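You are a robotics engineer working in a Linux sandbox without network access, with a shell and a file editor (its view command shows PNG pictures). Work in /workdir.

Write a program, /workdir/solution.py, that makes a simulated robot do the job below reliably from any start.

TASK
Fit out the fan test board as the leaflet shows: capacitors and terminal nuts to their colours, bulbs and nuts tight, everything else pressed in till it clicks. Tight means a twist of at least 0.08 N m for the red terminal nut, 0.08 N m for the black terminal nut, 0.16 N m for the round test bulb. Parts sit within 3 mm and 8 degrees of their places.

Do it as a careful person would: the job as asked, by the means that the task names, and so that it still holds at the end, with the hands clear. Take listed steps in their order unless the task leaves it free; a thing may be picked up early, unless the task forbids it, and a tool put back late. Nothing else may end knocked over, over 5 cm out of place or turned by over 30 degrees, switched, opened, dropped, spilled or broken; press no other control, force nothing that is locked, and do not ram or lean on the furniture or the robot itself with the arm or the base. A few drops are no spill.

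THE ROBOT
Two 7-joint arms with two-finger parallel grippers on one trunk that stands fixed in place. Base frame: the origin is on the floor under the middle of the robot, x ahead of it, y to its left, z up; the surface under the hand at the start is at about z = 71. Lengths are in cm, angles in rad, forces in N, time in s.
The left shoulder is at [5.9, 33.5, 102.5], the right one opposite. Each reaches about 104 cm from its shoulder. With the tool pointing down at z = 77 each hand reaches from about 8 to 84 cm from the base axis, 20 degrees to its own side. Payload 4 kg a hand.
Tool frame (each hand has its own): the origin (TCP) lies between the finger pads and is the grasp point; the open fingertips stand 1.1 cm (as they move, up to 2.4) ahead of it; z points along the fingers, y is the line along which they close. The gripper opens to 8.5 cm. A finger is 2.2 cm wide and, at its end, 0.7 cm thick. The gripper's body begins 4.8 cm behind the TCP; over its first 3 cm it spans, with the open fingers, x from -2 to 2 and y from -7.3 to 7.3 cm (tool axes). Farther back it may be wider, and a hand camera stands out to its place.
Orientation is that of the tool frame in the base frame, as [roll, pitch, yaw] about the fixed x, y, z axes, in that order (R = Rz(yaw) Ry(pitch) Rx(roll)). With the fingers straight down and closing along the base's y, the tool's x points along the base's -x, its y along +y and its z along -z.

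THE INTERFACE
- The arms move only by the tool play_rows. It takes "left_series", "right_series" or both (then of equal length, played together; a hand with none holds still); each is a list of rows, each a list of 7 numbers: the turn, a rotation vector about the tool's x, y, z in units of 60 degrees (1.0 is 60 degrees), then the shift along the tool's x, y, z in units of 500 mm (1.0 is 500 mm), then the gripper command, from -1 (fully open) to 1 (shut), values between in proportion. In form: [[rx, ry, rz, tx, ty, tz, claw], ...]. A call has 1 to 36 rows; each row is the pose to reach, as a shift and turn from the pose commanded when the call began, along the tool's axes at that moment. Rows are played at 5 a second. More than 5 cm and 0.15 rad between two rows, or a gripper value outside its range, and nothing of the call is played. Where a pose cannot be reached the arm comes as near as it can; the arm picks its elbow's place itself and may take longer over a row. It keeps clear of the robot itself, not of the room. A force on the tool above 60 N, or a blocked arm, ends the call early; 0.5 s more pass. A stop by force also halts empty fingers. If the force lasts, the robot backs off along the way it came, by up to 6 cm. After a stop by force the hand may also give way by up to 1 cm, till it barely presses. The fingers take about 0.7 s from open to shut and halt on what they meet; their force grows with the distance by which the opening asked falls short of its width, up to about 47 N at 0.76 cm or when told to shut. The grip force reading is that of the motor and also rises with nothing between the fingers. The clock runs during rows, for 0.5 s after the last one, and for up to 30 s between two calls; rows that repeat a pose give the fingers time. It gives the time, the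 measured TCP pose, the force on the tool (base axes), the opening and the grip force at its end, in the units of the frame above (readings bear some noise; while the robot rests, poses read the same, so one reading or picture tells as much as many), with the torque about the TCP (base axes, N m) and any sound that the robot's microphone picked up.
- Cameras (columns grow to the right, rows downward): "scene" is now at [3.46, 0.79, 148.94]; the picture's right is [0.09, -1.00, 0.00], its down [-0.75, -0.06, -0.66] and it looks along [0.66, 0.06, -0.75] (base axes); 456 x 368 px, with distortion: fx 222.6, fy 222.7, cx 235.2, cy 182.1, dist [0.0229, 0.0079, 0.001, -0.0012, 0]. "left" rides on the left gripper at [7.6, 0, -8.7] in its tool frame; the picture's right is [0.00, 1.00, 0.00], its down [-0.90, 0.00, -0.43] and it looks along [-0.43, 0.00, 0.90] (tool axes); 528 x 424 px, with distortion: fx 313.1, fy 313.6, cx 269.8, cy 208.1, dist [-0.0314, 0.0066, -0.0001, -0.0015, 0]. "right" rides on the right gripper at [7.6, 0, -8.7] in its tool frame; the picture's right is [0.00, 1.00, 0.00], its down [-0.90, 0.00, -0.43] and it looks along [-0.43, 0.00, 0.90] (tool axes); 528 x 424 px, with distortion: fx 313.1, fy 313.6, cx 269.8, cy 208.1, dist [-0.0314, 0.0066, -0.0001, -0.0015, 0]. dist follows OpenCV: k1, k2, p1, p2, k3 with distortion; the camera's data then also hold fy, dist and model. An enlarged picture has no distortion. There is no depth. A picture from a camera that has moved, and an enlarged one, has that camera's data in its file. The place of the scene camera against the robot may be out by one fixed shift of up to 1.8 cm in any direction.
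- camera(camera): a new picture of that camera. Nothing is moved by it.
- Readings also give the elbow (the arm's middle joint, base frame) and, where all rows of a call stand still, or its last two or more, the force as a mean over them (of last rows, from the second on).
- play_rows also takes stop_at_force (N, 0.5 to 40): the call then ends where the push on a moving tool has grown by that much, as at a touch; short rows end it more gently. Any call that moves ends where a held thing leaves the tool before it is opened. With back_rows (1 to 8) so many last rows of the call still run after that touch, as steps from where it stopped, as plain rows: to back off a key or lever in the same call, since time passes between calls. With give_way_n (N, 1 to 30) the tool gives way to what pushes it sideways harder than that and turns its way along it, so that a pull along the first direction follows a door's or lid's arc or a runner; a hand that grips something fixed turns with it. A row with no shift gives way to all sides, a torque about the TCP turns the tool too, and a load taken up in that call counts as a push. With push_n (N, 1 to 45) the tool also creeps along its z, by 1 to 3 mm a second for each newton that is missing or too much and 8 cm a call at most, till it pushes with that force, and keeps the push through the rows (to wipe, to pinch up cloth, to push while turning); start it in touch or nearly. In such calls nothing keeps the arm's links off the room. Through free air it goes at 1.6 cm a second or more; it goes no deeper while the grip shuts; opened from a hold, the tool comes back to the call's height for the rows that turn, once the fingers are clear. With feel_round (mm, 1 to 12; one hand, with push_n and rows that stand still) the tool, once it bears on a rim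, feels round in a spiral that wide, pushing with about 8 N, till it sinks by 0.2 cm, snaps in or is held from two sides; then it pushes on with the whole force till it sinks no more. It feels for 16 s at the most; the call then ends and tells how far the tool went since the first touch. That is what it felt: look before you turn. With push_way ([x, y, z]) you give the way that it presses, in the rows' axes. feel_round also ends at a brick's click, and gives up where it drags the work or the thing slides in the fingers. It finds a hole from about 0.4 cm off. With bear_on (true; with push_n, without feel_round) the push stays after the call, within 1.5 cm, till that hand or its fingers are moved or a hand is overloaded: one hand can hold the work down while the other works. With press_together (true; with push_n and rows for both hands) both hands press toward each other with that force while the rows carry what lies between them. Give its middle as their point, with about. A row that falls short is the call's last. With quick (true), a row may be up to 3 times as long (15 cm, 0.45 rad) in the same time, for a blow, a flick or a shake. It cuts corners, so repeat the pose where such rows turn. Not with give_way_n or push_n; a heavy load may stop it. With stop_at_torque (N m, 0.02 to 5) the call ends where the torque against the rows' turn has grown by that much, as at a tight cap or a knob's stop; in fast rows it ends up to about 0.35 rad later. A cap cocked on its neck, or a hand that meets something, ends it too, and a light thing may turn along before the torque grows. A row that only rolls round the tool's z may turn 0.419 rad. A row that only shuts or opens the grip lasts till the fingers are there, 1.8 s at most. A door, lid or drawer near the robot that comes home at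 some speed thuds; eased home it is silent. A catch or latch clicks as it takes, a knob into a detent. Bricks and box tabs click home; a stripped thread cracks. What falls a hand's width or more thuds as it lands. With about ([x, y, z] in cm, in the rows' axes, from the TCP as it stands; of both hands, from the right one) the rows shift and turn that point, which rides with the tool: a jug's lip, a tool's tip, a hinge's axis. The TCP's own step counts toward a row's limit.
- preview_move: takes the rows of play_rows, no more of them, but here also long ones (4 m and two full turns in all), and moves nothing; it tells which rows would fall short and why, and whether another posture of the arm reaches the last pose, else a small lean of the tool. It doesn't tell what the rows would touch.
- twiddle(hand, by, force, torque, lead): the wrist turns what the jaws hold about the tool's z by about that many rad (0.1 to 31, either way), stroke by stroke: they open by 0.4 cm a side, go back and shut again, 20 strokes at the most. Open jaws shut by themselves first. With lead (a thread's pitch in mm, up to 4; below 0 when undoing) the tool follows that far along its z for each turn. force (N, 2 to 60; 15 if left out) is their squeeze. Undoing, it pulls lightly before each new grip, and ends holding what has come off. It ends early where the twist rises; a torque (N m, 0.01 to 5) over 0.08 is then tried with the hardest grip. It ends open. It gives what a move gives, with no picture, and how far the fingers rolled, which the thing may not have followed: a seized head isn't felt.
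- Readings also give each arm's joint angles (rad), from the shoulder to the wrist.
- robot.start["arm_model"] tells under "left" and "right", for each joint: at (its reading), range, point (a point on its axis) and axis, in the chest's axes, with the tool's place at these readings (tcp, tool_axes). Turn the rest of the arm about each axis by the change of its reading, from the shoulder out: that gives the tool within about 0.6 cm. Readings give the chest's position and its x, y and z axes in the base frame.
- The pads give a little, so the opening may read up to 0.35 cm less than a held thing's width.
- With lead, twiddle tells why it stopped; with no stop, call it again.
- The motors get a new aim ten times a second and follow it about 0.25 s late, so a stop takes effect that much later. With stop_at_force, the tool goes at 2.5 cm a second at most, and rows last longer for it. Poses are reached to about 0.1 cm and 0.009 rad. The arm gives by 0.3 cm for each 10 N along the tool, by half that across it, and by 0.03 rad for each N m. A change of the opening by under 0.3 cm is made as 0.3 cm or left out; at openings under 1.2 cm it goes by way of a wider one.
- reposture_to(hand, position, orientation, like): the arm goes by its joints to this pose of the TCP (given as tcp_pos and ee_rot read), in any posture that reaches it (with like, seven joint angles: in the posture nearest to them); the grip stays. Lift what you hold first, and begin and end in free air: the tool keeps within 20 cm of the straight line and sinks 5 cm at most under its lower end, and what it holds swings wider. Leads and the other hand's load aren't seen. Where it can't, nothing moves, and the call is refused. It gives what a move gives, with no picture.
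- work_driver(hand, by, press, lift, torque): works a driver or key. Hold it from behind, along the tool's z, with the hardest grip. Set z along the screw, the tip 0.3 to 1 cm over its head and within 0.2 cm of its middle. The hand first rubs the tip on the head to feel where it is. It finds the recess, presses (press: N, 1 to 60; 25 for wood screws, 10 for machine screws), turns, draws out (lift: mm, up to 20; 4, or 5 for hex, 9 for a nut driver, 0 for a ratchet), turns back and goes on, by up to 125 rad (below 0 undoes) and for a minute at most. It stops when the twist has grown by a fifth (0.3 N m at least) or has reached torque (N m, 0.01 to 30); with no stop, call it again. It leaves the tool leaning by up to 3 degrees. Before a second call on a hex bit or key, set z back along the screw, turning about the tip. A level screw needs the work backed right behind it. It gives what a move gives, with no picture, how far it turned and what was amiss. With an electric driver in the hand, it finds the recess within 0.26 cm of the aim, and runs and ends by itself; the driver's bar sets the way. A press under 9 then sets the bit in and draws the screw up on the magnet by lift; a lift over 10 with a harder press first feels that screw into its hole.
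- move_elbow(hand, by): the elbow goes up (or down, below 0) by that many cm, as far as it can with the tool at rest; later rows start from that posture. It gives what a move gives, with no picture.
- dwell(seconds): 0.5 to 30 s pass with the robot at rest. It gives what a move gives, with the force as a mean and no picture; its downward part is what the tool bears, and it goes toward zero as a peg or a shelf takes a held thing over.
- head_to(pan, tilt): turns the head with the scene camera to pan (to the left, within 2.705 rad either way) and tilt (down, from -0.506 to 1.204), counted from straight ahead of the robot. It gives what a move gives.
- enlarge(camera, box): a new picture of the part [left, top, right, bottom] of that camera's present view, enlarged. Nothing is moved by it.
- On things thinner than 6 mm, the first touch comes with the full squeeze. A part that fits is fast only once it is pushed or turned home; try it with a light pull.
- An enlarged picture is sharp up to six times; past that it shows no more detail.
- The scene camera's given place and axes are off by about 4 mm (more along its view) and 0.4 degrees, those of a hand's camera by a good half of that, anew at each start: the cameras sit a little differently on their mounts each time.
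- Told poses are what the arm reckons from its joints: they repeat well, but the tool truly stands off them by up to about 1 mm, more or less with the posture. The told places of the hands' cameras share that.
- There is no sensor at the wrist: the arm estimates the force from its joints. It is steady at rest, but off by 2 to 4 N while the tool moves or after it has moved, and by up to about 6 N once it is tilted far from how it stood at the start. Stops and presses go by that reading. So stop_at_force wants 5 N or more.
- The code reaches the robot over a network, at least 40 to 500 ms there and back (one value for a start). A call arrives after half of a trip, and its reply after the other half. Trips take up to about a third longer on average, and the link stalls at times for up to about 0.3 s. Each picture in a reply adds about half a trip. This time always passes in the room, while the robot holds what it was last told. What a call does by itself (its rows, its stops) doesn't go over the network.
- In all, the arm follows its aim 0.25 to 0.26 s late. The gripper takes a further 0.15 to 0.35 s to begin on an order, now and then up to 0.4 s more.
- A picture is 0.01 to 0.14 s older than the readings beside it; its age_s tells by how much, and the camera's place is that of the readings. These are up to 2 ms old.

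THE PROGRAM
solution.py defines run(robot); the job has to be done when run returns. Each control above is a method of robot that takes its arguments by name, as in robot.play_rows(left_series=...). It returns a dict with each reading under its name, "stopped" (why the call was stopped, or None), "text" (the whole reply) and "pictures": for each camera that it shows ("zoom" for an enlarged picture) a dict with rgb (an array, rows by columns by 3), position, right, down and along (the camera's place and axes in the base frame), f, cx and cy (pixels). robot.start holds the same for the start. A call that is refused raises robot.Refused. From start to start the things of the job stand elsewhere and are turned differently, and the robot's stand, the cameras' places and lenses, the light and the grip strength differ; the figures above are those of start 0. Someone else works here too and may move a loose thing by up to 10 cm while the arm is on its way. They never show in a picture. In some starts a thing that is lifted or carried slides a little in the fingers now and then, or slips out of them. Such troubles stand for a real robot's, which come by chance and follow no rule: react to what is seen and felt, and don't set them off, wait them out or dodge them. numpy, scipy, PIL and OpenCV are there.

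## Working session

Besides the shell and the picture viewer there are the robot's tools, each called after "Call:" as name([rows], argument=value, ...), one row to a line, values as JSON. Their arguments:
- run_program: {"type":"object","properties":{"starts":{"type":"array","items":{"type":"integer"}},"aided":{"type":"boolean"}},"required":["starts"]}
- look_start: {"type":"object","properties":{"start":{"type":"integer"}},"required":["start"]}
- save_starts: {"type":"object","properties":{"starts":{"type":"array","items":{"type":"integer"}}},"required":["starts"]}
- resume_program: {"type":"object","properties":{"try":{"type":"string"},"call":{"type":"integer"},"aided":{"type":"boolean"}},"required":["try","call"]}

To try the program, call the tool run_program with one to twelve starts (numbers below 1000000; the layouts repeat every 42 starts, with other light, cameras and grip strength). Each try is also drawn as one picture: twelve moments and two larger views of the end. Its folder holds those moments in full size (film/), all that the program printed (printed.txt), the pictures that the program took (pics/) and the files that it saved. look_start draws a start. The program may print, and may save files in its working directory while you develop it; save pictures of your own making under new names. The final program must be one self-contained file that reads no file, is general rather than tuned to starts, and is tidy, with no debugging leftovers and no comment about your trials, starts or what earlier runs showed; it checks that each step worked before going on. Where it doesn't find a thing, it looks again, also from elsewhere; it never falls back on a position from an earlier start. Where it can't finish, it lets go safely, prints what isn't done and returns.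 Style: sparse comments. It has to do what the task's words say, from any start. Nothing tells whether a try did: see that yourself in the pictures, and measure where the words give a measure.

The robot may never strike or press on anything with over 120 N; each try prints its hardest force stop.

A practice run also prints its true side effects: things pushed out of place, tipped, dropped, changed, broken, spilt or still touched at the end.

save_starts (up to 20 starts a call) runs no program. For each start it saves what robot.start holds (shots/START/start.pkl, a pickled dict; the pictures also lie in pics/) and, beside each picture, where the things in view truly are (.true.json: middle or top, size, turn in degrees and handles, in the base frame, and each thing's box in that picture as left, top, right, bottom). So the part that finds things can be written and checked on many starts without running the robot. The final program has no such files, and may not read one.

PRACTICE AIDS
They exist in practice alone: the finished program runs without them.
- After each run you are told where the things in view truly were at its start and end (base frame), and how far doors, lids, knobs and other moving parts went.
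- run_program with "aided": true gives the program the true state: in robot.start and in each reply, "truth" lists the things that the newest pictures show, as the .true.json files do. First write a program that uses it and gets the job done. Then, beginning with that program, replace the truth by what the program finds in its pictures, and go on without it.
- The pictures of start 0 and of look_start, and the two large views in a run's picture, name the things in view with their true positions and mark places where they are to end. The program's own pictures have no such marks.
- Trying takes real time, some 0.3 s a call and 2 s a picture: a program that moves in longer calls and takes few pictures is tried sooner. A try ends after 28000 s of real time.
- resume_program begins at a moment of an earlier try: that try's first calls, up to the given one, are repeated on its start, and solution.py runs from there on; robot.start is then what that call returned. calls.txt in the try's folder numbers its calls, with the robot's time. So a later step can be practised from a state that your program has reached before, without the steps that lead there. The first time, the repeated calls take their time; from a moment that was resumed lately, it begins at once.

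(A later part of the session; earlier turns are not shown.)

Call:
run_program(starts=[0,1,2,3,4,5,6,7,8,9], aided=true)

```text
start 0: the program ran to its end; ended at 61 s after 71 calls; force stops 0; side effects: none; picture: runs/013_start0/film.png
truly, at the start (base frame, cm): fan test board middle [60.5, -1.0, 74.7], turned -90.0 degrees; white rocker module middle [56.9, -20.5, 72.9], turned 101.0 degrees; white rocker module middle [56.2, -28.4, 73.3], turned -90.0 degrees; white rocker module middle [54.4, -33.0, 72.9], turned 37.0 degrees; white rocker module middle [69.1, -45.0, 72.6], turned -49.0 degrees; cream regulator module middle [50.0, -25.8, 73.7], turned -30.0 degrees; black regulator knob middle [43.7, -17.8, 72.3], turned -19.0 degrees; red neon lens middle [41.9, -38.0, 72.6], turned -53.0 degrees; white test capacitor middle [76.2, -34.0, 72.2], turned -2.0 degrees; yellow test capacitor middle [69.1, -23.0, 72.6], turned -26.0 degrees; blue test capacitor middle [74.8, -25.1, 72.2], turned -158.0 degrees; green test capacitor middle [78.7, -32.9, 72.2], turned 176.0 degrees; porcelain fuse carrier middle [44.9, 14.5, 72.0], turned -101.0 degrees; porcelain fuse carrier middle [54.7, 29.5, 73.7], turned -90.0 degrees; porcelain fuse carrier middle [54.7, 21.5, 73.7], turned -90.0 degrees; black shorting link middle [49.9, 38.7, 72.5], turned 153.0 degrees
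truly, at the end (base frame, cm): fan test board middle [60.5, -1.0, 74.7], turned -90.0 degrees; white rocker module middle [56.9, -20.5, 72.9], turned 101.0 degrees; white rocker module middle [56.2, -28.4, 73.3], turned -90.0 degrees; white rocker module middle [54.4, -33.0, 72.9], turned 37.0 degrees; white rocker module middle [69.1, -45.0, 72.6], turned -49.0 degrees; cream regulator module middle [50.0, -25.8, 73.7], turned -30.0 degrees; black regulator knob middle [43.7, -17.8, 72.3], turned -19.0 degrees; white test capacitor middle [76.2, -34.0, 72.2], turned -2.0 degrees; yellow test capacitor middle [69.1, -23.0, 72.6], turned -26.0 degrees; blue test capacitor middle [74.8, -25.1, 72.2], turned -158.0 degrees; green test capacitor middle [78.7, -32.9, 72.2], turned 176.0 degrees; porcelain fuse carrier middle [44.9, 14.5, 72.0], turned -101.0 degrees; porcelain fuse carrier middle [54.7, 29.5, 73.7], turned -90.0 degrees; porcelain fuse carrier middle [54.7, 21.5, 73.7], turned -90.0 degrees; black shorting link middle [41.3, 21.7, 72.5], turned -173.0 degrees; red terminal nut middle [42.5, 27.5, 72.6], turned -123.0 degrees

start 1: the program ran to its end; ended at 63 s after 71 calls; force stops 0; side effects: none; picture: runs/013_start1/film.png
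truly, at the start (base frame, cm): fan test board middle [70.5, 4.0, 74.7], turned -90.0 degrees; white rocker module middle [52.6, -6.2, 72.1], turned -64.0 degrees; white rocker module middle [65.0, -24.3, 72.9], turned -68.0 degrees; white rocker module middle [52.2, -30.7, 72.9], turned 135.0 degrees; white rocker module middle [59.2, -36.6, 72.9], turned -20.0 degrees; cream regulator module middle [53.7, -12.9, 73.5], turned 25.0 degrees; black regulator knob middle [72.1, -23.1, 72.7], turned 79.0 degrees; red neon lens middle [52.6, -24.6, 72.6], turned 81.0 degrees; white test capacitor middle [79.5, -19.9, 72.6], turned -51.0 degrees; yellow test capacitor middle [74.4, -35.5, 73.0], turned 178.0 degrees; blue test capacitor middle [86.7, -28.6, 72.2], turned 101.0 degrees; green test capacitor middle [86.4, -20.4, 72.2], turned -13.0 degrees; porcelain fuse carrier middle [63.3, 38.4, 72.9], turned 107.0 degrees; porcelain fuse carrier middle [61.5, 28.2, 72.8], turned -164.0 degrees; porcelain fuse carrier middle [52.6, 34.2, 72.8], turned 151.0 degrees; black shorting link middle [52.2, 27.2, 72.5], turned 161.0 degrees
truly, at the end (base frame, cm): fan test board middle [70.5, 4.0, 74.7], turned -90.0 degrees; white rocker module middle [52.6, -6.2, 72.1], turned -64.0 degrees; white rocker module middle [65.0, -24.3, 72.9], turned -68.0 degrees; white rocker module middle [52.2, -30.7, 72.9], turned 135.0 degrees; white rocker module middle [59.2, -36.6, 72.9], turned -20.0 degrees; cream regulator module middle [53.7, -12.9, 73.5], turned 25.0 degrees; black regulator knob middle [72.1, -23.1, 72.7], turned 79.0 degrees; red neon lens middle [52.6, -24.6, 72.6], turned 81.0 degrees; white test capacitor middle [79.5, -19.9, 72.6], turned -51.0 degrees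; yellow test capacitor middle [74.4, -35.5, 73.0], turned 178.0 degrees; blue test capacitor middle [86.7, -28.6, 72.2], turned 101.0 degrees; green test capacitor middle [86.4, -20.4, 72.2], turned -13.0 degrees; porcelain fuse carrier middle [61.5, 28.2, 72.8], turned -164.0 degrees; black shorting link middle [52.2, 27.2, 72.5], turned 161.0 degrees; black terminal nut middle [57.1, 27.6, 72.6], turned -91.0 degrees; round test bulb middle [52.4, 18.1, 72.8], turned 89.0 degrees

start 2: the program ran to its end; ended at 97 s after 71 calls; force stops 0; side effects: none; picture: runs/013_start2/film.png
truly, at the start (base frame, cm): fan test board middle [55.5, 9.0, 74.7], turned -90.0 degrees; white rocker module middle [51.2, -12.2, 73.3], turned -90.0 degrees; white rocker module middle [51.2, -18.4, 73.3], turned -90.0 degrees; white rocker module middle [51.4, -29.1, 72.9], turned -67.0 degrees; white rocker module middle [35.2, -19.5, 72.8], turned -180.0 degrees; cream regulator module middle [37.1, -4.3, 72.9], turned 154.0 degrees; black regulator knob middle [40.7, -18.7, 72.7], turned -146.0 degrees; red neon lens middle [38.6, -28.0, 72.6], turned -87.0 degrees; white test capacitor middle [61.0, -10.7, 73.0], turned -62.0 degrees; yellow test capacitor middle [69.2, -14.8, 72.2], turned -18.0 degrees; blue test capacitor middle [65.4, -30.7, 72.2], turned 68.0 degrees; green test capacitor middle [59.7, -23.3, 73.0], turned 17.0 degrees; porcelain fuse carrier middle [41.9, 47.3, 72.9], turned -65.0 degrees; porcelain fuse carrier middle [49.2, 39.7, 73.7], turned -89.0 degrees; porcelain fuse carrier middle [49.4, 31.7, 73.7], turned -89.0 degrees; black shorting link middle [40.6, 24.3, 71.7], turned 125.0 degrees
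truly, at the end (base frame, cm): fan test board middle [55.5, 9.0, 74.7], turned -90.0 degrees; white rocker module middle [51.2, -12.2, 73.3], turned -90.0 degrees; white rocker module middle [51.2, -18.4, 73.3], turned -90.0 degrees; white rocker module middle [51.4, -29.1, 72.9], turned -67.0 degrees; white rocker module middle [35.2, -19.5, 72.8], turned -180.0 degrees; cream regulator module middle [37.1, -4.3, 72.9], turned 154.0 degrees; black regulator knob middle [40.7, -18.7, 72.7], turned -146.0 degrees; white test capacitor middle [61.0, -10.7, 73.0], turned -62.0 degrees; yellow test capacitor middle [69.2, -14.8, 72.2], turned -18.0 degrees; blue test capacitor middle [65.4, -30.7, 72.2], turned 68.0 degrees; green test capacitor middle [59.7, -23.3, 73.0], turned 17.0 degrees; porcelain fuse carrier middle [49.2, 39.7, 73.7], turned -89.0 degrees; porcelain fuse carrier middle [49.4, 31.7, 73.7], turned -89.0 degrees; black shorting link middle [40.6, 24.3, 71.7], turned 125.0 degrees; black shorting link middle [36.1, 32.0, 72.5], turned 173.0 degrees; red terminal nut middle [42.9, 39.4, 72.6], turned -162.0 degrees

start 3: the program ran to its end; ended at 73 s after 71 calls; force stops 0; side effects: none; picture: runs/013_start3/film.png
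truly, at the start (base frame, cm): fan test board middle [70.5, -1.0, 74.7], turned -90.0 degrees; white rocker module middle [63.6, -26.3, 72.9], turned -79.0 degrees; white rocker module middle [56.9, -26.2, 72.9], turned -6.0 degrees; white rocker module middle [67.1, -34.2, 72.9], turned -95.0 degrees; white rocker module middle [70.1, -41.1, 72.9], turned 11.0 degrees; cream regulator module middle [52.3, -16.6, 73.4], turned 37.0 degrees; black regulator knob middle [61.6, -34.1, 72.7], turned -127.0 degrees; red neon lens middle [51.7, -29.7, 72.6], turned 70.0 degrees; white test capacitor middle [88.2, -29.3, 72.2], turned 0.0 degrees; yellow test capacitor middle [73.3, -31.4, 73.0], turned 120.0 degrees; blue test capacitor middle [79.4, -33.4, 72.6], turned 54.0 degrees; green test capacitor middle [81.6, -19.5, 72.2], turned 2.0 degrees; porcelain fuse carrier middle [64.7, 37.5, 73.7], turned -90.0 degrees; porcelain fuse carrier middle [52.1, 20.6, 72.8], turned -176.0 degrees; porcelain fuse carrier middle [61.6, 22.3, 72.8], turned 142.0 degrees; black shorting link middle [53.4, 36.9, 72.5], turned 130.0 degrees
truly, at the end (base frame, cm): fan test board middle [70.5, -1.0, 74.7], turned -90.0 degrees; white rocker module middle [63.6, -26.3, 72.9], turned -79.0 degrees; white rocker module middle [56.9, -26.2, 72.9], turned -6.0 degrees; white rocker module middle [67.1, -34.2, 72.9], turned -95.0 degrees; white rocker module middle [70.1, -41.1, 72.9], turned 11.0 degrees; cream regulator module middle [52.3, -16.6, 73.4], turned 37.0 degrees; black regulator knob middle [61.6, -34.1, 72.7], turned -127.0 degrees; red neon lens middle [51.7, -29.7, 72.6], turned 70.0 degrees; white test capacitor middle [88.2, -29.3, 72.2], turned 0.0 degrees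; yellow test capacitor middle [73.3, -31.4, 73.0], turned 120.0 degrees; blue test capacitor middle [79.4, -33.4, 72.6], turned 54.0 degrees; green test capacitor middle [81.6, -19.5, 72.2], turned 2.0 degrees; porcelain fuse carrier middle [52.1, 20.6, 72.8], turned -176.0 degrees; porcelain fuse carrier middle [61.6, 22.3, 72.8], turned 142.0 degrees; black shorting link middle [54.2, 25.7, 72.5], turned -57.0 degrees; red terminal nut middle [55.2, 12.0, 71.8], turned 34.0 degrees

start 4: the program ran to its end; ended at 71 s after 71 calls; force stops 0; side effects: none; picture: runs/013_start4/film.png
truly, at the start (base frame, cm): fan test board middle [70.5, -1.0, 74.7], turned -90.0 degrees; white rocker module middle [60.4, -37.9, 72.9], turned 140.0 degrees; white rocker module middle [54.8, -12.8, 72.1], turned 136.0 degrees; white rocker module middle [56.6, -28.1, 72.9], turned 106.0 degrees; white rocker module middle [76.3, -42.0, 72.9], turned -25.0 degrees; cream regulator module middle [53.6, -21.4, 73.7], turned 59.0 degrees; black regulator knob middle [51.7, -37.0, 72.7], turned 75.0 degrees; red neon lens middle [51.5, -30.8, 72.6], turned 80.0 degrees; white test capacitor middle [84.5, -20.9, 72.2], turned -51.0 degrees; yellow test capacitor middle [82.5, -25.7, 72.2], turned -126.0 degrees; blue test capacitor middle [80.9, -35.4, 72.2], turned 174.0 degrees; green test capacitor middle [85.1, -29.7, 72.2], turned 48.0 degrees; porcelain fuse carrier middle [64.7, 37.5, 73.7], turned -90.0 degrees; porcelain fuse carrier middle [64.7, 29.5, 73.7], turned -90.0 degrees; porcelain fuse carrier middle [57.2, 19.5, 72.8], turned -128.0 degrees; black shorting link middle [56.2, 39.0, 73.6], turned -90.0 degrees
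truly, at the end (base frame, cm): fan test board middle [70.5, -1.0, 74.7], turned -90.0 degrees; white rocker module middle [60.4, -37.9, 72.9], turned 140.0 degrees; white rocker module middle [54.8, -12.8, 72.1], turned 136.0 degrees; white rocker module middle [56.6, -28.1, 72.9], turned 106.0 degrees; white rocker module middle [76.3, -42.0, 72.9], turned -25.0 degrees; cream regulator module middle [53.6, -21.4, 73.7], turned 59.0 degrees; black regulator knob middle [51.7, -37.0, 72.7], turned 75.0 degrees; red neon lens middle [51.5, -30.8, 72.6], turned 80.0 degrees; white test capacitor middle [84.5, -20.9, 72.2], turned -51.0 degrees; yellow test capacitor middle [82.5, -25.7, 72.2], turned -126.0 degrees; blue test capacitor middle [80.9, -35.4, 72.2], turned 174.0 degrees; green test capacitor middle [85.1, -29.7, 72.2], turned 48.0 degrees; porcelain fuse carrier middle [57.2, 19.5, 72.8], turned -128.0 degrees; red terminal nut middle [55.4, 11.7, 71.8], turned -93.0 degrees; module board middle [64.2, -31.5, 71.9], turned -90.0 degrees; test board leaflet middle [100.6, -4.8, 84.4], turned -90.0 degrees

start 5: the program ran to its end; ended at 89 s after 71 calls; force stops 0; side effects: none; picture: runs/013_start5/film.png
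truly, at the start (base frame, cm): fan test board middle [65.5, 9.0, 74.7], turned -90.0 degrees; white rocker module middle [53.6, -11.1, 72.9], turned -133.0 degrees; white rocker module middle [50.9, -18.3, 72.9], turned 144.0 degrees; white rocker module middle [60.4, -10.0, 72.9], turned 81.0 degrees; white rocker module middle [47.0, -34.0, 72.9], turned -127.0 degrees; cream regulator module middle [46.7, -8.1, 73.6], turned -145.0 degrees; black regulator knob middle [48.9, -1.4, 71.9], turned -17.0 degrees; red neon lens middle [58.7, -27.2, 72.6], turned 71.0 degrees; white test capacitor middle [81.7, -12.5, 72.2], turned -37.0 degrees; yellow test capacitor middle [78.2, -12.9, 72.2], turned 160.0 degrees; blue test capacitor middle [69.1, -24.5, 73.0], turned 56.0 degrees; green test capacitor middle [75.7, -25.1, 72.2], turned -159.0 degrees; porcelain fuse carrier middle [56.3, 49.2, 73.0], turned 87.0 degrees; porcelain fuse carrier middle [56.1, 40.1, 72.9], turned 147.0 degrees; porcelain fuse carrier middle [48.0, 21.4, 72.0], turned 106.0 degrees; black shorting link middle [51.2, 49.0, 73.6], turned -90.0 degrees
truly, at the end (base frame, cm): fan test board middle [65.5, 9.0, 74.7], turned -90.0 degrees; white rocker module middle [53.6, -11.1, 72.9], turned -133.0 degrees; white rocker module middle [50.9, -18.3, 72.9], turned 144.0 degrees; white rocker module middle [60.4, -10.0, 72.9], turned 81.0 degrees; cream regulator module middle [46.7, -8.1, 73.6], turned -145.0 degrees; black regulator knob middle [48.9, -1.4, 71.9], turned -17.0 degrees; red neon lens middle [58.7, -27.2, 72.6], turned 71.0 degrees; white test capacitor middle [81.7, -12.5, 72.2], turned -37.0 degrees; yellow test capacitor middle [78.2, -12.9, 72.2], turned 160.0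 degrees; blue test capacitor middle [69.1, -24.5, 73.0], turned 56.0 degrees; green test capacitor middle [75.7, -25.1, 72.2], turned -159.0 degrees; porcelain fuse carrier middle [56.1, 40.1, 72.9], turned 147.0 degrees; porcelain fuse carrier middle [48.0, 21.4, 72.0], turned 106.0 degrees; red terminal nut middle [51.2, 36.5, 72.6], turned -90.0 degrees; round test bulb middle [50.8, 28.9, 73.6], turned -119.0 degrees; round test bulb middle [68.7, 34.5, 75.6], turned -90.0 degrees

start 6: the program ran to its end; ended at 66 s after 71 calls; force stops 0; side effects: none; picture: runs/013_start6/film.png
truly, at the start (base frame, cm): fan test board middle [65.5, -6.0, 74.7], turned -90.0 degrees; white rocker module middle [57.7, -38.6, 72.9], turned 69.0 degrees; white rocker module middle [62.9, -41.7, 72.9], turned 174.0 degrees; white rocker module middle [50.8, -20.9, 72.1], turned 6.0 degrees; white rocker module middle [71.8, -47.6, 72.9], turned -106.0 degrees; cream regulator module middle [46.6, -35.0, 73.7], turned -86.0 degrees; black regulator knob middle [53.6, -27.7, 72.7], turned 24.0 degrees; red neon lens middle [58.8, -43.9, 72.6], turned -120.0 degrees; white test capacitor middle [75.8, -25.3, 72.2], turned 12.0 degrees; yellow test capacitor middle [80.2, -34.7, 72.2], turned -137.0 degrees; green test capacitor middle [77.0, -31.2, 72.2], turned -3.0 degrees; porcelain fuse carrier middle [56.5, 32.5, 72.8], turned 17.0 degrees; porcelain fuse carrier middle [53.5, 16.6, 72.8], turned 94.0 degrees; porcelain fuse carrier middle [61.0, 17.5, 73.7], turned -93.0 degrees; black shorting link middle [48.9, 19.4, 72.5], turned -177.0 degrees; black shorting link middle [49.7, 32.7, 72.5], turned -144.0 degrees
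truly, at the end (base frame, cm): fan test board middle [65.5, -6.0, 74.7], turned -90.0 degrees; white rocker module middle [57.7, -38.6, 72.9], turned 69.0 degrees; white rocker module middle [62.9, -41.7, 72.9], turned 174.0 degrees; white rocker module middle [50.8, -20.9, 72.1], turned 6.0 degrees; white rocker module middle [71.8, -47.6, 72.9], turned -106.0 degrees; cream regulator module middle [46.6, -35.0, 73.7], turned -86.0 degrees; black regulator knob middle [53.6, -27.7, 72.7], turned 24.0 degrees; red neon lens middle [58.8, -43.9, 72.6], turned -120.0 degrees; white test capacitor middle [75.8, -25.3, 72.2], turned 12.0 degrees; yellow test capacitor middle [80.2, -34.7, 72.2], turned -137.0 degrees; blue test capacitor middle [75.4, -41.2, 72.2], turned -52.0 degrees; green test capacitor middle [77.0, -31.2, 72.2], turned -3.0 degrees; porcelain fuse carrier middle [53.5, 16.6, 72.8], turned 94.0 degrees; porcelain fuse carrier middle [61.0, 17.5, 73.7], turned -93.0 degrees; black shorting link middle [48.9, 19.4, 72.5], turned -177.0 degrees; red terminal nut middle [55.7, 23.7, 72.6], turned 55.0 degrees

start 7: the program ran to its end; ended at 68 s after 71 calls; force stops 0; side effects: none; picture: runs/013_start7/film.png
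truly, at the start (base frame, cm): fan test board middle [55.5, -11.0, 74.7], turned -90.0 degrees; white rocker module middle [47.7, -30.6, 72.9], turned 174.0 degrees; white rocker module middle [55.2, -30.8, 72.9], turned 44.0 degrees; white rocker module middle [47.6, -49.0, 72.9], turned -74.0 degrees; white rocker module middle [40.4, -53.8, 72.9], turned -87.0 degrees; cream regulator module middle [43.6, -43.1, 73.7], turned -76.0 degrees; black regulator knob middle [37.1, -20.3, 71.9], turned -172.0 degrees; red neon lens middle [54.3, -36.5, 72.6], turned 110.0 degrees; white test capacitor middle [61.6, -40.4, 73.0], turned -154.0 degrees; yellow test capacitor middle [70.3, -35.4, 72.2], turned -1.0 degrees; blue test capacitor middle [71.1, -46.8, 72.2], turned -105.0 degrees; green test capacitor middle [58.2, -51.1, 73.0], turned -36.0 degrees; porcelain fuse carrier middle [44.1, 28.6, 72.9], turned -60.0 degrees; porcelain fuse carrier middle [43.3, 10.8, 72.8], turned -105.0 degrees; porcelain fuse carrier middle [50.4, 12.4, 73.7], turned -86.0 degrees; black shorting link middle [37.1, 17.7, 72.5], turned -154.0 degrees
truly, at the end (base frame, cm): fan test board middle [55.5, -11.0, 74.7], turned -90.0 degrees; white rocker module middle [47.7, -30.6, 72.9], turned 174.0 degrees; white rocker module middle [55.2, -30.8, 72.9], turned 44.0 degrees; white rocker module middle [47.6, -49.0, 72.9], turned -74.0 degrees; cream regulator module middle [43.6, -43.1, 73.7], turned -76.0 degrees; black regulator knob middle [37.1, -20.3, 71.9], turned -172.0 degrees; red neon lens middle [54.3, -36.5, 72.6], turned 110.0 degrees; white test capacitor middle [61.6, -40.4, 73.0], turned -154.0 degrees; yellow test capacitor middle [70.3, -35.4, 72.2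], turned -1.0 degrees; blue test capacitor middle [71.1, -46.8, 72.2], turned -105.0 degrees; green test capacitor middle [58.2, -51.1, 73.0], turned -36.0 degrees; porcelain fuse carrier middle [43.3, 10.8, 72.8], turned -105.0 degrees; porcelain fuse carrier middle [50.4, 12.4, 73.7], turned -86.0 degrees; black shorting link middle [37.1, 17.7, 72.5], turned -154.0 degrees; black terminal nut middle [40.7, 1.3, 71.8], turned 94.0 degrees; round test bulb middle [59.2, 16.0, 75.6], turned -86.0 degrees

start 8: the program ran to its end; ended at 57 s after 71 calls; force stops 0; side effects: none; picture: runs/013_start8/film.png
truly, at the start (base frame, cm): fan test board middle [55.5, -6.0, 74.7], turned -90.0 degrees; white rocker module middle [55.8, -41.1, 72.9], turned -102.0 degrees; white rocker module middle [48.9, -36.8, 72.9], turned -48.0 degrees; white rocker module middle [46.2, -42.5, 72.9], turned 3.0 degrees; white rocker module middle [54.3, -47.8, 72.9], turned -122.0 degrees; cream regulator module middle [37.9, -32.0, 73.7], turned -40.0 degrees; black regulator knob middle [39.0, -44.6, 72.7], turned -58.0 degrees; red neon lens middle [57.1, -28.7, 72.6], turned -85.0 degrees; white test capacitor middle [65.4, -29.1, 72.2], turned 119.0 degrees; yellow test capacitor middle [70.0, -29.6, 72.2], turned -53.0 degrees; blue test capacitor middle [60.4, -35.0, 73.0], turned 95.0 degrees; green test capacitor middle [68.3, -36.8, 72.2], turned -158.0 degrees; porcelain fuse carrier middle [51.5, 33.0, 73.7], turned -92.0 degrees; porcelain fuse carrier middle [51.2, 25.0, 73.7], turned -92.0 degrees; porcelain fuse carrier middle [50.9, 17.1, 73.7], turned -92.0 degrees; black shorting link middle [40.0, 32.9, 72.5], turned -147.0 degrees
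truly, at the end (base frame, cm): fan test board middle [55.5, -6.0, 74.7], turned -90.0 degrees; white rocker module middle [55.8, -41.1, 72.9], turned -102.0 degrees; white rocker module middle [48.9, -36.8, 72.9], turned -48.0 degrees; white rocker module middle [46.2, -42.5, 72.9], turned 3.0 degrees; white rocker module middle [54.3, -47.8, 72.9], turned -122.0 degrees; cream regulator module middle [37.9, -32.0, 73.7], turned -40.0 degrees; black regulator knob middle [39.0, -44.6, 72.7], turned -58.0 degrees; red neon lens middle [57.1, -28.7, 72.6], turned -85.0 degrees; white test capacitor middle [65.4, -29.1, 72.2], turned 119.0 degrees; yellow test capacitor middle [70.0, -29.6, 72.2], turned -53.0 degrees; blue test capacitor middle [60.4, -35.0, 73.0], turned 95.0 degrees; green test capacitor middle [68.3, -36.8, 72.2], turned -158.0 degrees; porcelain fuse carrier middle [51.5, 33.0, 73.7], turned -92.0 degrees; porcelain fuse carrier middle [51.2, 25.0, 73.7], turned -92.0 degrees; porcelain fuse carrier middle [50.9, 17.1, 73.7], turned -92.0 degrees; black shorting link middle [40.0, 32.9, 72.5], turned -147.0 degrees

start 9: the program ran to its end; ended at 64 s after 71 calls; force stops 0; side effects: none; picture: runs/013_start9/film.png
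truly, at the start (base frame, cm): fan test board middle [65.5, -1.0, 74.7], turned -90.0 degrees; white rocker module middle [47.9, -10.5, 72.1], turned -115.0 degrees; white rocker module middle [61.3, -32.7, 72.9], turned -72.0 degrees; white rocker module middle [46.5, -17.2, 72.6], turned 90.0 degrees; white rocker module middle [51.2, -44.9, 72.7], turned -90.0 degrees; cream regulator module middle [49.8, -24.8, 73.7], turned -57.0 degrees; black regulator knob middle [57.7, -27.8, 72.7], turned -133.0 degrees; red neon lens middle [60.3, -39.5, 72.6], turned -77.0 degrees; white test capacitor middle [75.7, -32.3, 72.2], turned -179.0 degrees; yellow test capacitor middle [69.4, -29.7, 73.0], turned 101.0 degrees; blue test capacitor middle [68.6, -25.2, 73.0], turned -160.0 degrees; green test capacitor middle [76.9, -26.8, 72.2], turned -44.0 degrees; porcelain fuse carrier middle [59.7, 37.5, 73.7], turned -90.0 degrees; porcelain fuse carrier middle [59.7, 29.5, 73.7], turned -90.0 degrees; porcelain fuse carrier middle [51.7, 21.6, 72.8], turned 133.0 degrees; black shorting link middle [46.3, 32.7, 72.5], turned 170.0 degrees
truly, at the end (base frame, cm): fan test board middle [65.5, -1.0, 74.7], turned -90.0 degrees; white rocker module middle [47.9, -10.5, 72.1], turned -115.0 degrees; white rocker module middle [61.3, -32.7, 72.9], turned -72.0 degrees; white rocker module middle [46.5, -17.2, 72.6], turned 90.0 degrees; white rocker module middle [51.2, -44.9, 72.7], turned -90.0 degrees; cream regulator module middle [49.8, -24.8, 73.7], turned -57.0 degrees; black regulator knob middle [57.7, -27.8, 72.7], turned -133.0 degrees; red neon lens middle [60.3, -39.5, 72.6], turned -77.0 degrees; white test capacitor middle [75.7, -32.3, 72.2], turned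 -179.0 degrees; yellow test capacitor middle [69.4, -29.7, 73.0], turned 101.0 degrees; blue test capacitor middle [68.6, -25.2, 73.0], turned -160.0 degrees; green test capacitor middle [76.9, -26.8, 72.2], turned -44.0 degrees; porcelain fuse carrier middle [51.7, 21.6, 72.8], turned 133.0 degrees; black terminal nut middle [51.2, 15.6, 72.2], turned -1.0 degrees; round test bulb middle [68.7, 34.5, 75.6], turned -90.0 degrees; module board middle [59.2, -31.5, 71.9], turned -90.0 degrees
```

```bash
cd /workdir; ls runs; cat runs/013_start0/log.txt runs/013_start3/log.txt; for d in runs/013*; do head -1 $d/log.txt | awk '{print $NF}' | tr '\n' ' '; tail -1 $d/log.txt; done; grep -h reach runs/013*/log.txt; du -sh runs
```

```text
002_start1
003_start0
004_start0
005_start0
006_start0
007_start0
008_start0
009_start0
010_start0
011_start0
011_start42
012_start0
012_start42
013_start0
013_start1
013_start2
013_start3
013_start4
013_start5
013_start6
013_start7
013_start8
013_start9
2 posix.uname_result(sysname='Linux', nodename='vm', release='7.3.0-fc-v793', version='#1 SMP PREEMPT_DYNAMIC Tue Jan  1 00:00:00 UTC 1980', machine='x86_64') /workdir/runs/013_start0 1798744417.4316547
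right (-20, -30) (-9, -30) strain 0.0 gap [0.092 0.003] [-1.52   0.316 -1.419  2.082  0.105  0.716  1.511] [-1.59  0.46 -1.67  2.11  0.39  0.78  1.17] 8.6
right (-4, -42) (-7, -32) strain 0.0 gap [0.195 0.004] [-0.859  0.461 -0.709  1.628  0.007  1.093  0.243] [-0.96  0.48 -0.86  1.65  0.08  1.09  0.17] 11.9
right (3, -40) (11, -32) strain 0.0 gap [0.043 0.005] [-0.754  0.497 -0.688  1.689  0.051  0.681  0.131] [-0.84  0.51 -0.83  1.71  0.18  0.68  0.01] 13.9
right (-8, -32) (11, -30) strain 0.0 gap [0.118 0.002] [ 0.616  0.182  0.428  2.129  0.503  0.309 -1.534] [-0.68  0.37 -1.2   2.12  1.23  0.71 -2.21] 16.8
right (1, -20) (10, -28) strain 0.0 gap [0.145 0.009] [ 0.485  0.394  0.124  1.74   0.469  0.735 -0.721] [-0.17  0.51 -0.84  1.74  0.98  1.   -1.13] 19.3
right (1, -26) (-7, -28) strain 0.0 gap [0.191 0.009] [ 0.141  0.461 -0.019  1.424  0.065  1.272 -0.204] [-0.29  0.55 -0.74  1.42  0.42  1.36 -0.51] 21.2
right (-12, -12) (-11, -18) strain 0.0 gap [0.094 0.006] [ 0.611  0.26  -0.061  1.824  0.342  1.007 -0.846] [-0.09  0.41 -1.03  1.82  0.68  1.18 -1.2 ] 23.1
right (-8, -8) (0, 0) strain 0.0 gap [0.098 0.005] [-0.229  0.408 -0.62   1.822 -0.098  0.595  0.995] [-0.56  0.59 -1.19  1.84  0.51  0.66  0.44] 26.2
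right (-8, -2) (0, 0) strain 0.0 gap [0.058 0.006] [ 1.018  0.611  0.354  1.299  0.108  1.119 -1.887] [ 0.48  0.67 -0.64  1.28  0.73  1.3  -2.3 ] 30.9
left (-20, 30) (-9, 30) strain 0.15 gap [0.118 0.008] [ 0.339  0.045 -0.211  2.155  0.529  0.761 -1.977] [-0.74  0.31 -1.58  2.16  0.87  1.03 -2.37] 42.6
left (-4, 42) (-7, 32) strain 0.0 gap [0.081 0.004] [-0.763  0.421 -0.606  1.649 -0.066  1.077  0.272] [-0.94  0.47 -0.89  1.67  0.08  1.07  0.12] 46.1
left (1, 26) (-7, 28) strain 0.0 gap [0.061 0.009] [-0.075  0.522 -0.45   1.388  0.286  1.323 -0.435] [-0.24  0.56 -0.73  1.4   0.42  1.36 -0.55] 48.0
left (-10, 24) (4, 28) strain 0.0 gap [0.074 0.003] [ 0.468  0.202 -0.082  2.101  0.84   0.611 -1.578] [-0.36  0.38 -1.16  2.1   1.16  0.94 -1.87] 50.5
left (-12, 12) (-11, 18) strain 0.0 gap [0.026 0.004] [ 0.431  0.312 -0.349  1.772  0.438  1.065 -0.974] [ 0.    0.43 -0.98  1.78  0.68  1.2  -1.22] 52.4
left (-8, 8) (0, 0) strain 0.0 gap [0.098 0.004] [-0.326  0.48  -0.85   1.81   0.171  0.583  0.724] [-0.5   0.59 -1.18  1.83  0.55  0.66  0.38] 55.5
left (-8, 2) (0, 0) strain 0.0 gap [0.132 0.009] [ 0.915  0.649  0.134  1.206  0.25   1.187 -1.998] [ 0.53  0.7  -0.61  1.21  0.73  1.33 -2.3 ] 60.2
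1798744485.4596884
2 posix.uname_result(sysname='Linux', nodename='vm', release='7.3.0-fc-v793', version='#1 SMP PREEMPT_DYNAMIC Tue Jan  1 00:00:00 UTC 1980', machine='x86_64') /workdir/runs/013_start3 1798744417.996226
right (-20, -30) (-9, -30) strain 0.0 gap [0.013 0.006] [ 0.206  0.126 -0.056  2.117  0.442  0.511 -1.141] [-0.85  0.49 -1.53  2.12  1.11  0.96 -1.8 ] 11.8
right (-4, -42) (-7, -32) strain 0.0 gap [0.07  0.004] [-0.641  0.656 -0.613  1.279  0.079  1.222  0.155] [-0.67  0.64 -0.65  1.3   0.09  1.21  0.14] 15.2
right (3, -40) (11, -32) strain 0.0 gap [0.124 0.003] [-0.541  0.679 -0.565  1.339  0.112  0.82   0.07 ] [-0.58  0.68 -0.64  1.35  0.18  0.82  0.02] 17.6
right (-8, -32) (11, -30) strain 0.0 gap [0.052 0.008] [-0.283  0.356 -0.316  1.991  0.328  0.136 -0.253] [-0.92  0.74 -1.4   1.99  1.5   0.74 -1.21] 20.1
right (1, -20) (10, -28) strain 0.0 gap [0.127 0.003] [ 0.421  0.59   0.169  1.41   0.323  0.815 -0.517] [-0.05  0.66 -0.65  1.41  0.92  1.04 -0.91] 23.5
right (1, -26) (-7, -28) strain 0.0 gap [0.145 0.003] [ 0.133  0.71   0.012  0.984  0.047  1.464 -0.157] [-0.11  0.76 -0.56  0.98  0.43  1.52 -0.38] 26.0
right (-12, -12) (-11, -18) strain 0.0 gap [0.085 0.007] [ 0.553  0.436  0.049  1.555  0.258  1.049 -0.632] [ 0.03  0.53 -0.78  1.56  0.69  1.21 -0.99] 29.2
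right (-8, -8) (0, 0) strain 0.0 gap [0.101 0.003] [-0.152  0.6   -0.546  1.494 -0.016  0.737  0.988] [-0.24  0.62 -0.69  1.51  0.12  0.74  0.88] 32.9
right (-8, -2) (0, 0) strain 0.0 gap [0.164 0.004] [ 0.848  0.862  0.435  0.822 -0.059  1.349 -1.847] [ 0.52  0.89 -0.51  0.8   0.69  1.46 -2.18] 39.2
left (-20, 30) (-9, 30) strain 0.04 gap [0.091 0.005] [ 0.419  0.115  0.148  2.142  0.391  0.478 -0.948] [-0.85  0.49 -1.55  2.14  1.12  0.93 -1.66] 52.1
left (-4, 42) (-7, 32) strain 0.0 gap [0.135 0.012] [-0.463  0.578 -0.319  1.326 -0.136  1.189  0.286] [-0.64  0.63 -0.67  1.33  0.1   1.19  0.1 ] 55.4
left (1, 26) (-7, 28) strain 0.0 gap [0.113 0.01 ] [ 0.103  0.733 -0.145  0.956  0.157  1.491 -0.258] [-0.07  0.77 -0.56  0.97  0.43  1.53 -0.41] 57.9
left (-10, 24) (4, 28) strain 0.0 gap [0.064 0.006] [ 0.347  0.325  0.03   1.918  0.609  0.459 -0.838] [-0.34  0.46 -0.93  1.91  1.14  0.77 -1.27] 60.6
left (-12, 12) (-11, 18) strain 0.0 gap [0.107 0.004] [ 0.7    0.461  0.202  1.522  0.19   1.058 -0.607] [ 0.1   0.55 -0.76  1.52  0.69  1.23 -1.01] 63.1
left (-8, 8) (0, 0) strain 0.0 gap [0.095 0.004] [-0.038  0.579 -0.415  1.489 -0.122  0.735  1.037] [-0.19  0.62 -0.69  1.5   0.14  0.73  0.83] 66.9
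left (-8, 2) (0, 0) strain 0.0 gap [0.137 0.007] [ 0.922  0.86   0.52   0.859 -0.108  1.306 -1.681] [ 0.54  0.88 -0.51  0.84  0.71  1.42 -2.05] 72.2
1798744500.2113602
1798744417.4316547 1798744485.4596884
1798744417.8657265 1798744490.3733835
1798744438.915908 1798744530.8743255
1798744417.996226 1798744500.2113602
1798744460.5195978 1798744543.6835322
1798744438.3557608 1798744523.553376
1798744458.704456 1798744530.0048296
1798744438.6723175 1798744511.222722
1798744417.2095711 1798744484.7867494
1798744438.5305903 1798744514.472656
788M	runs
```

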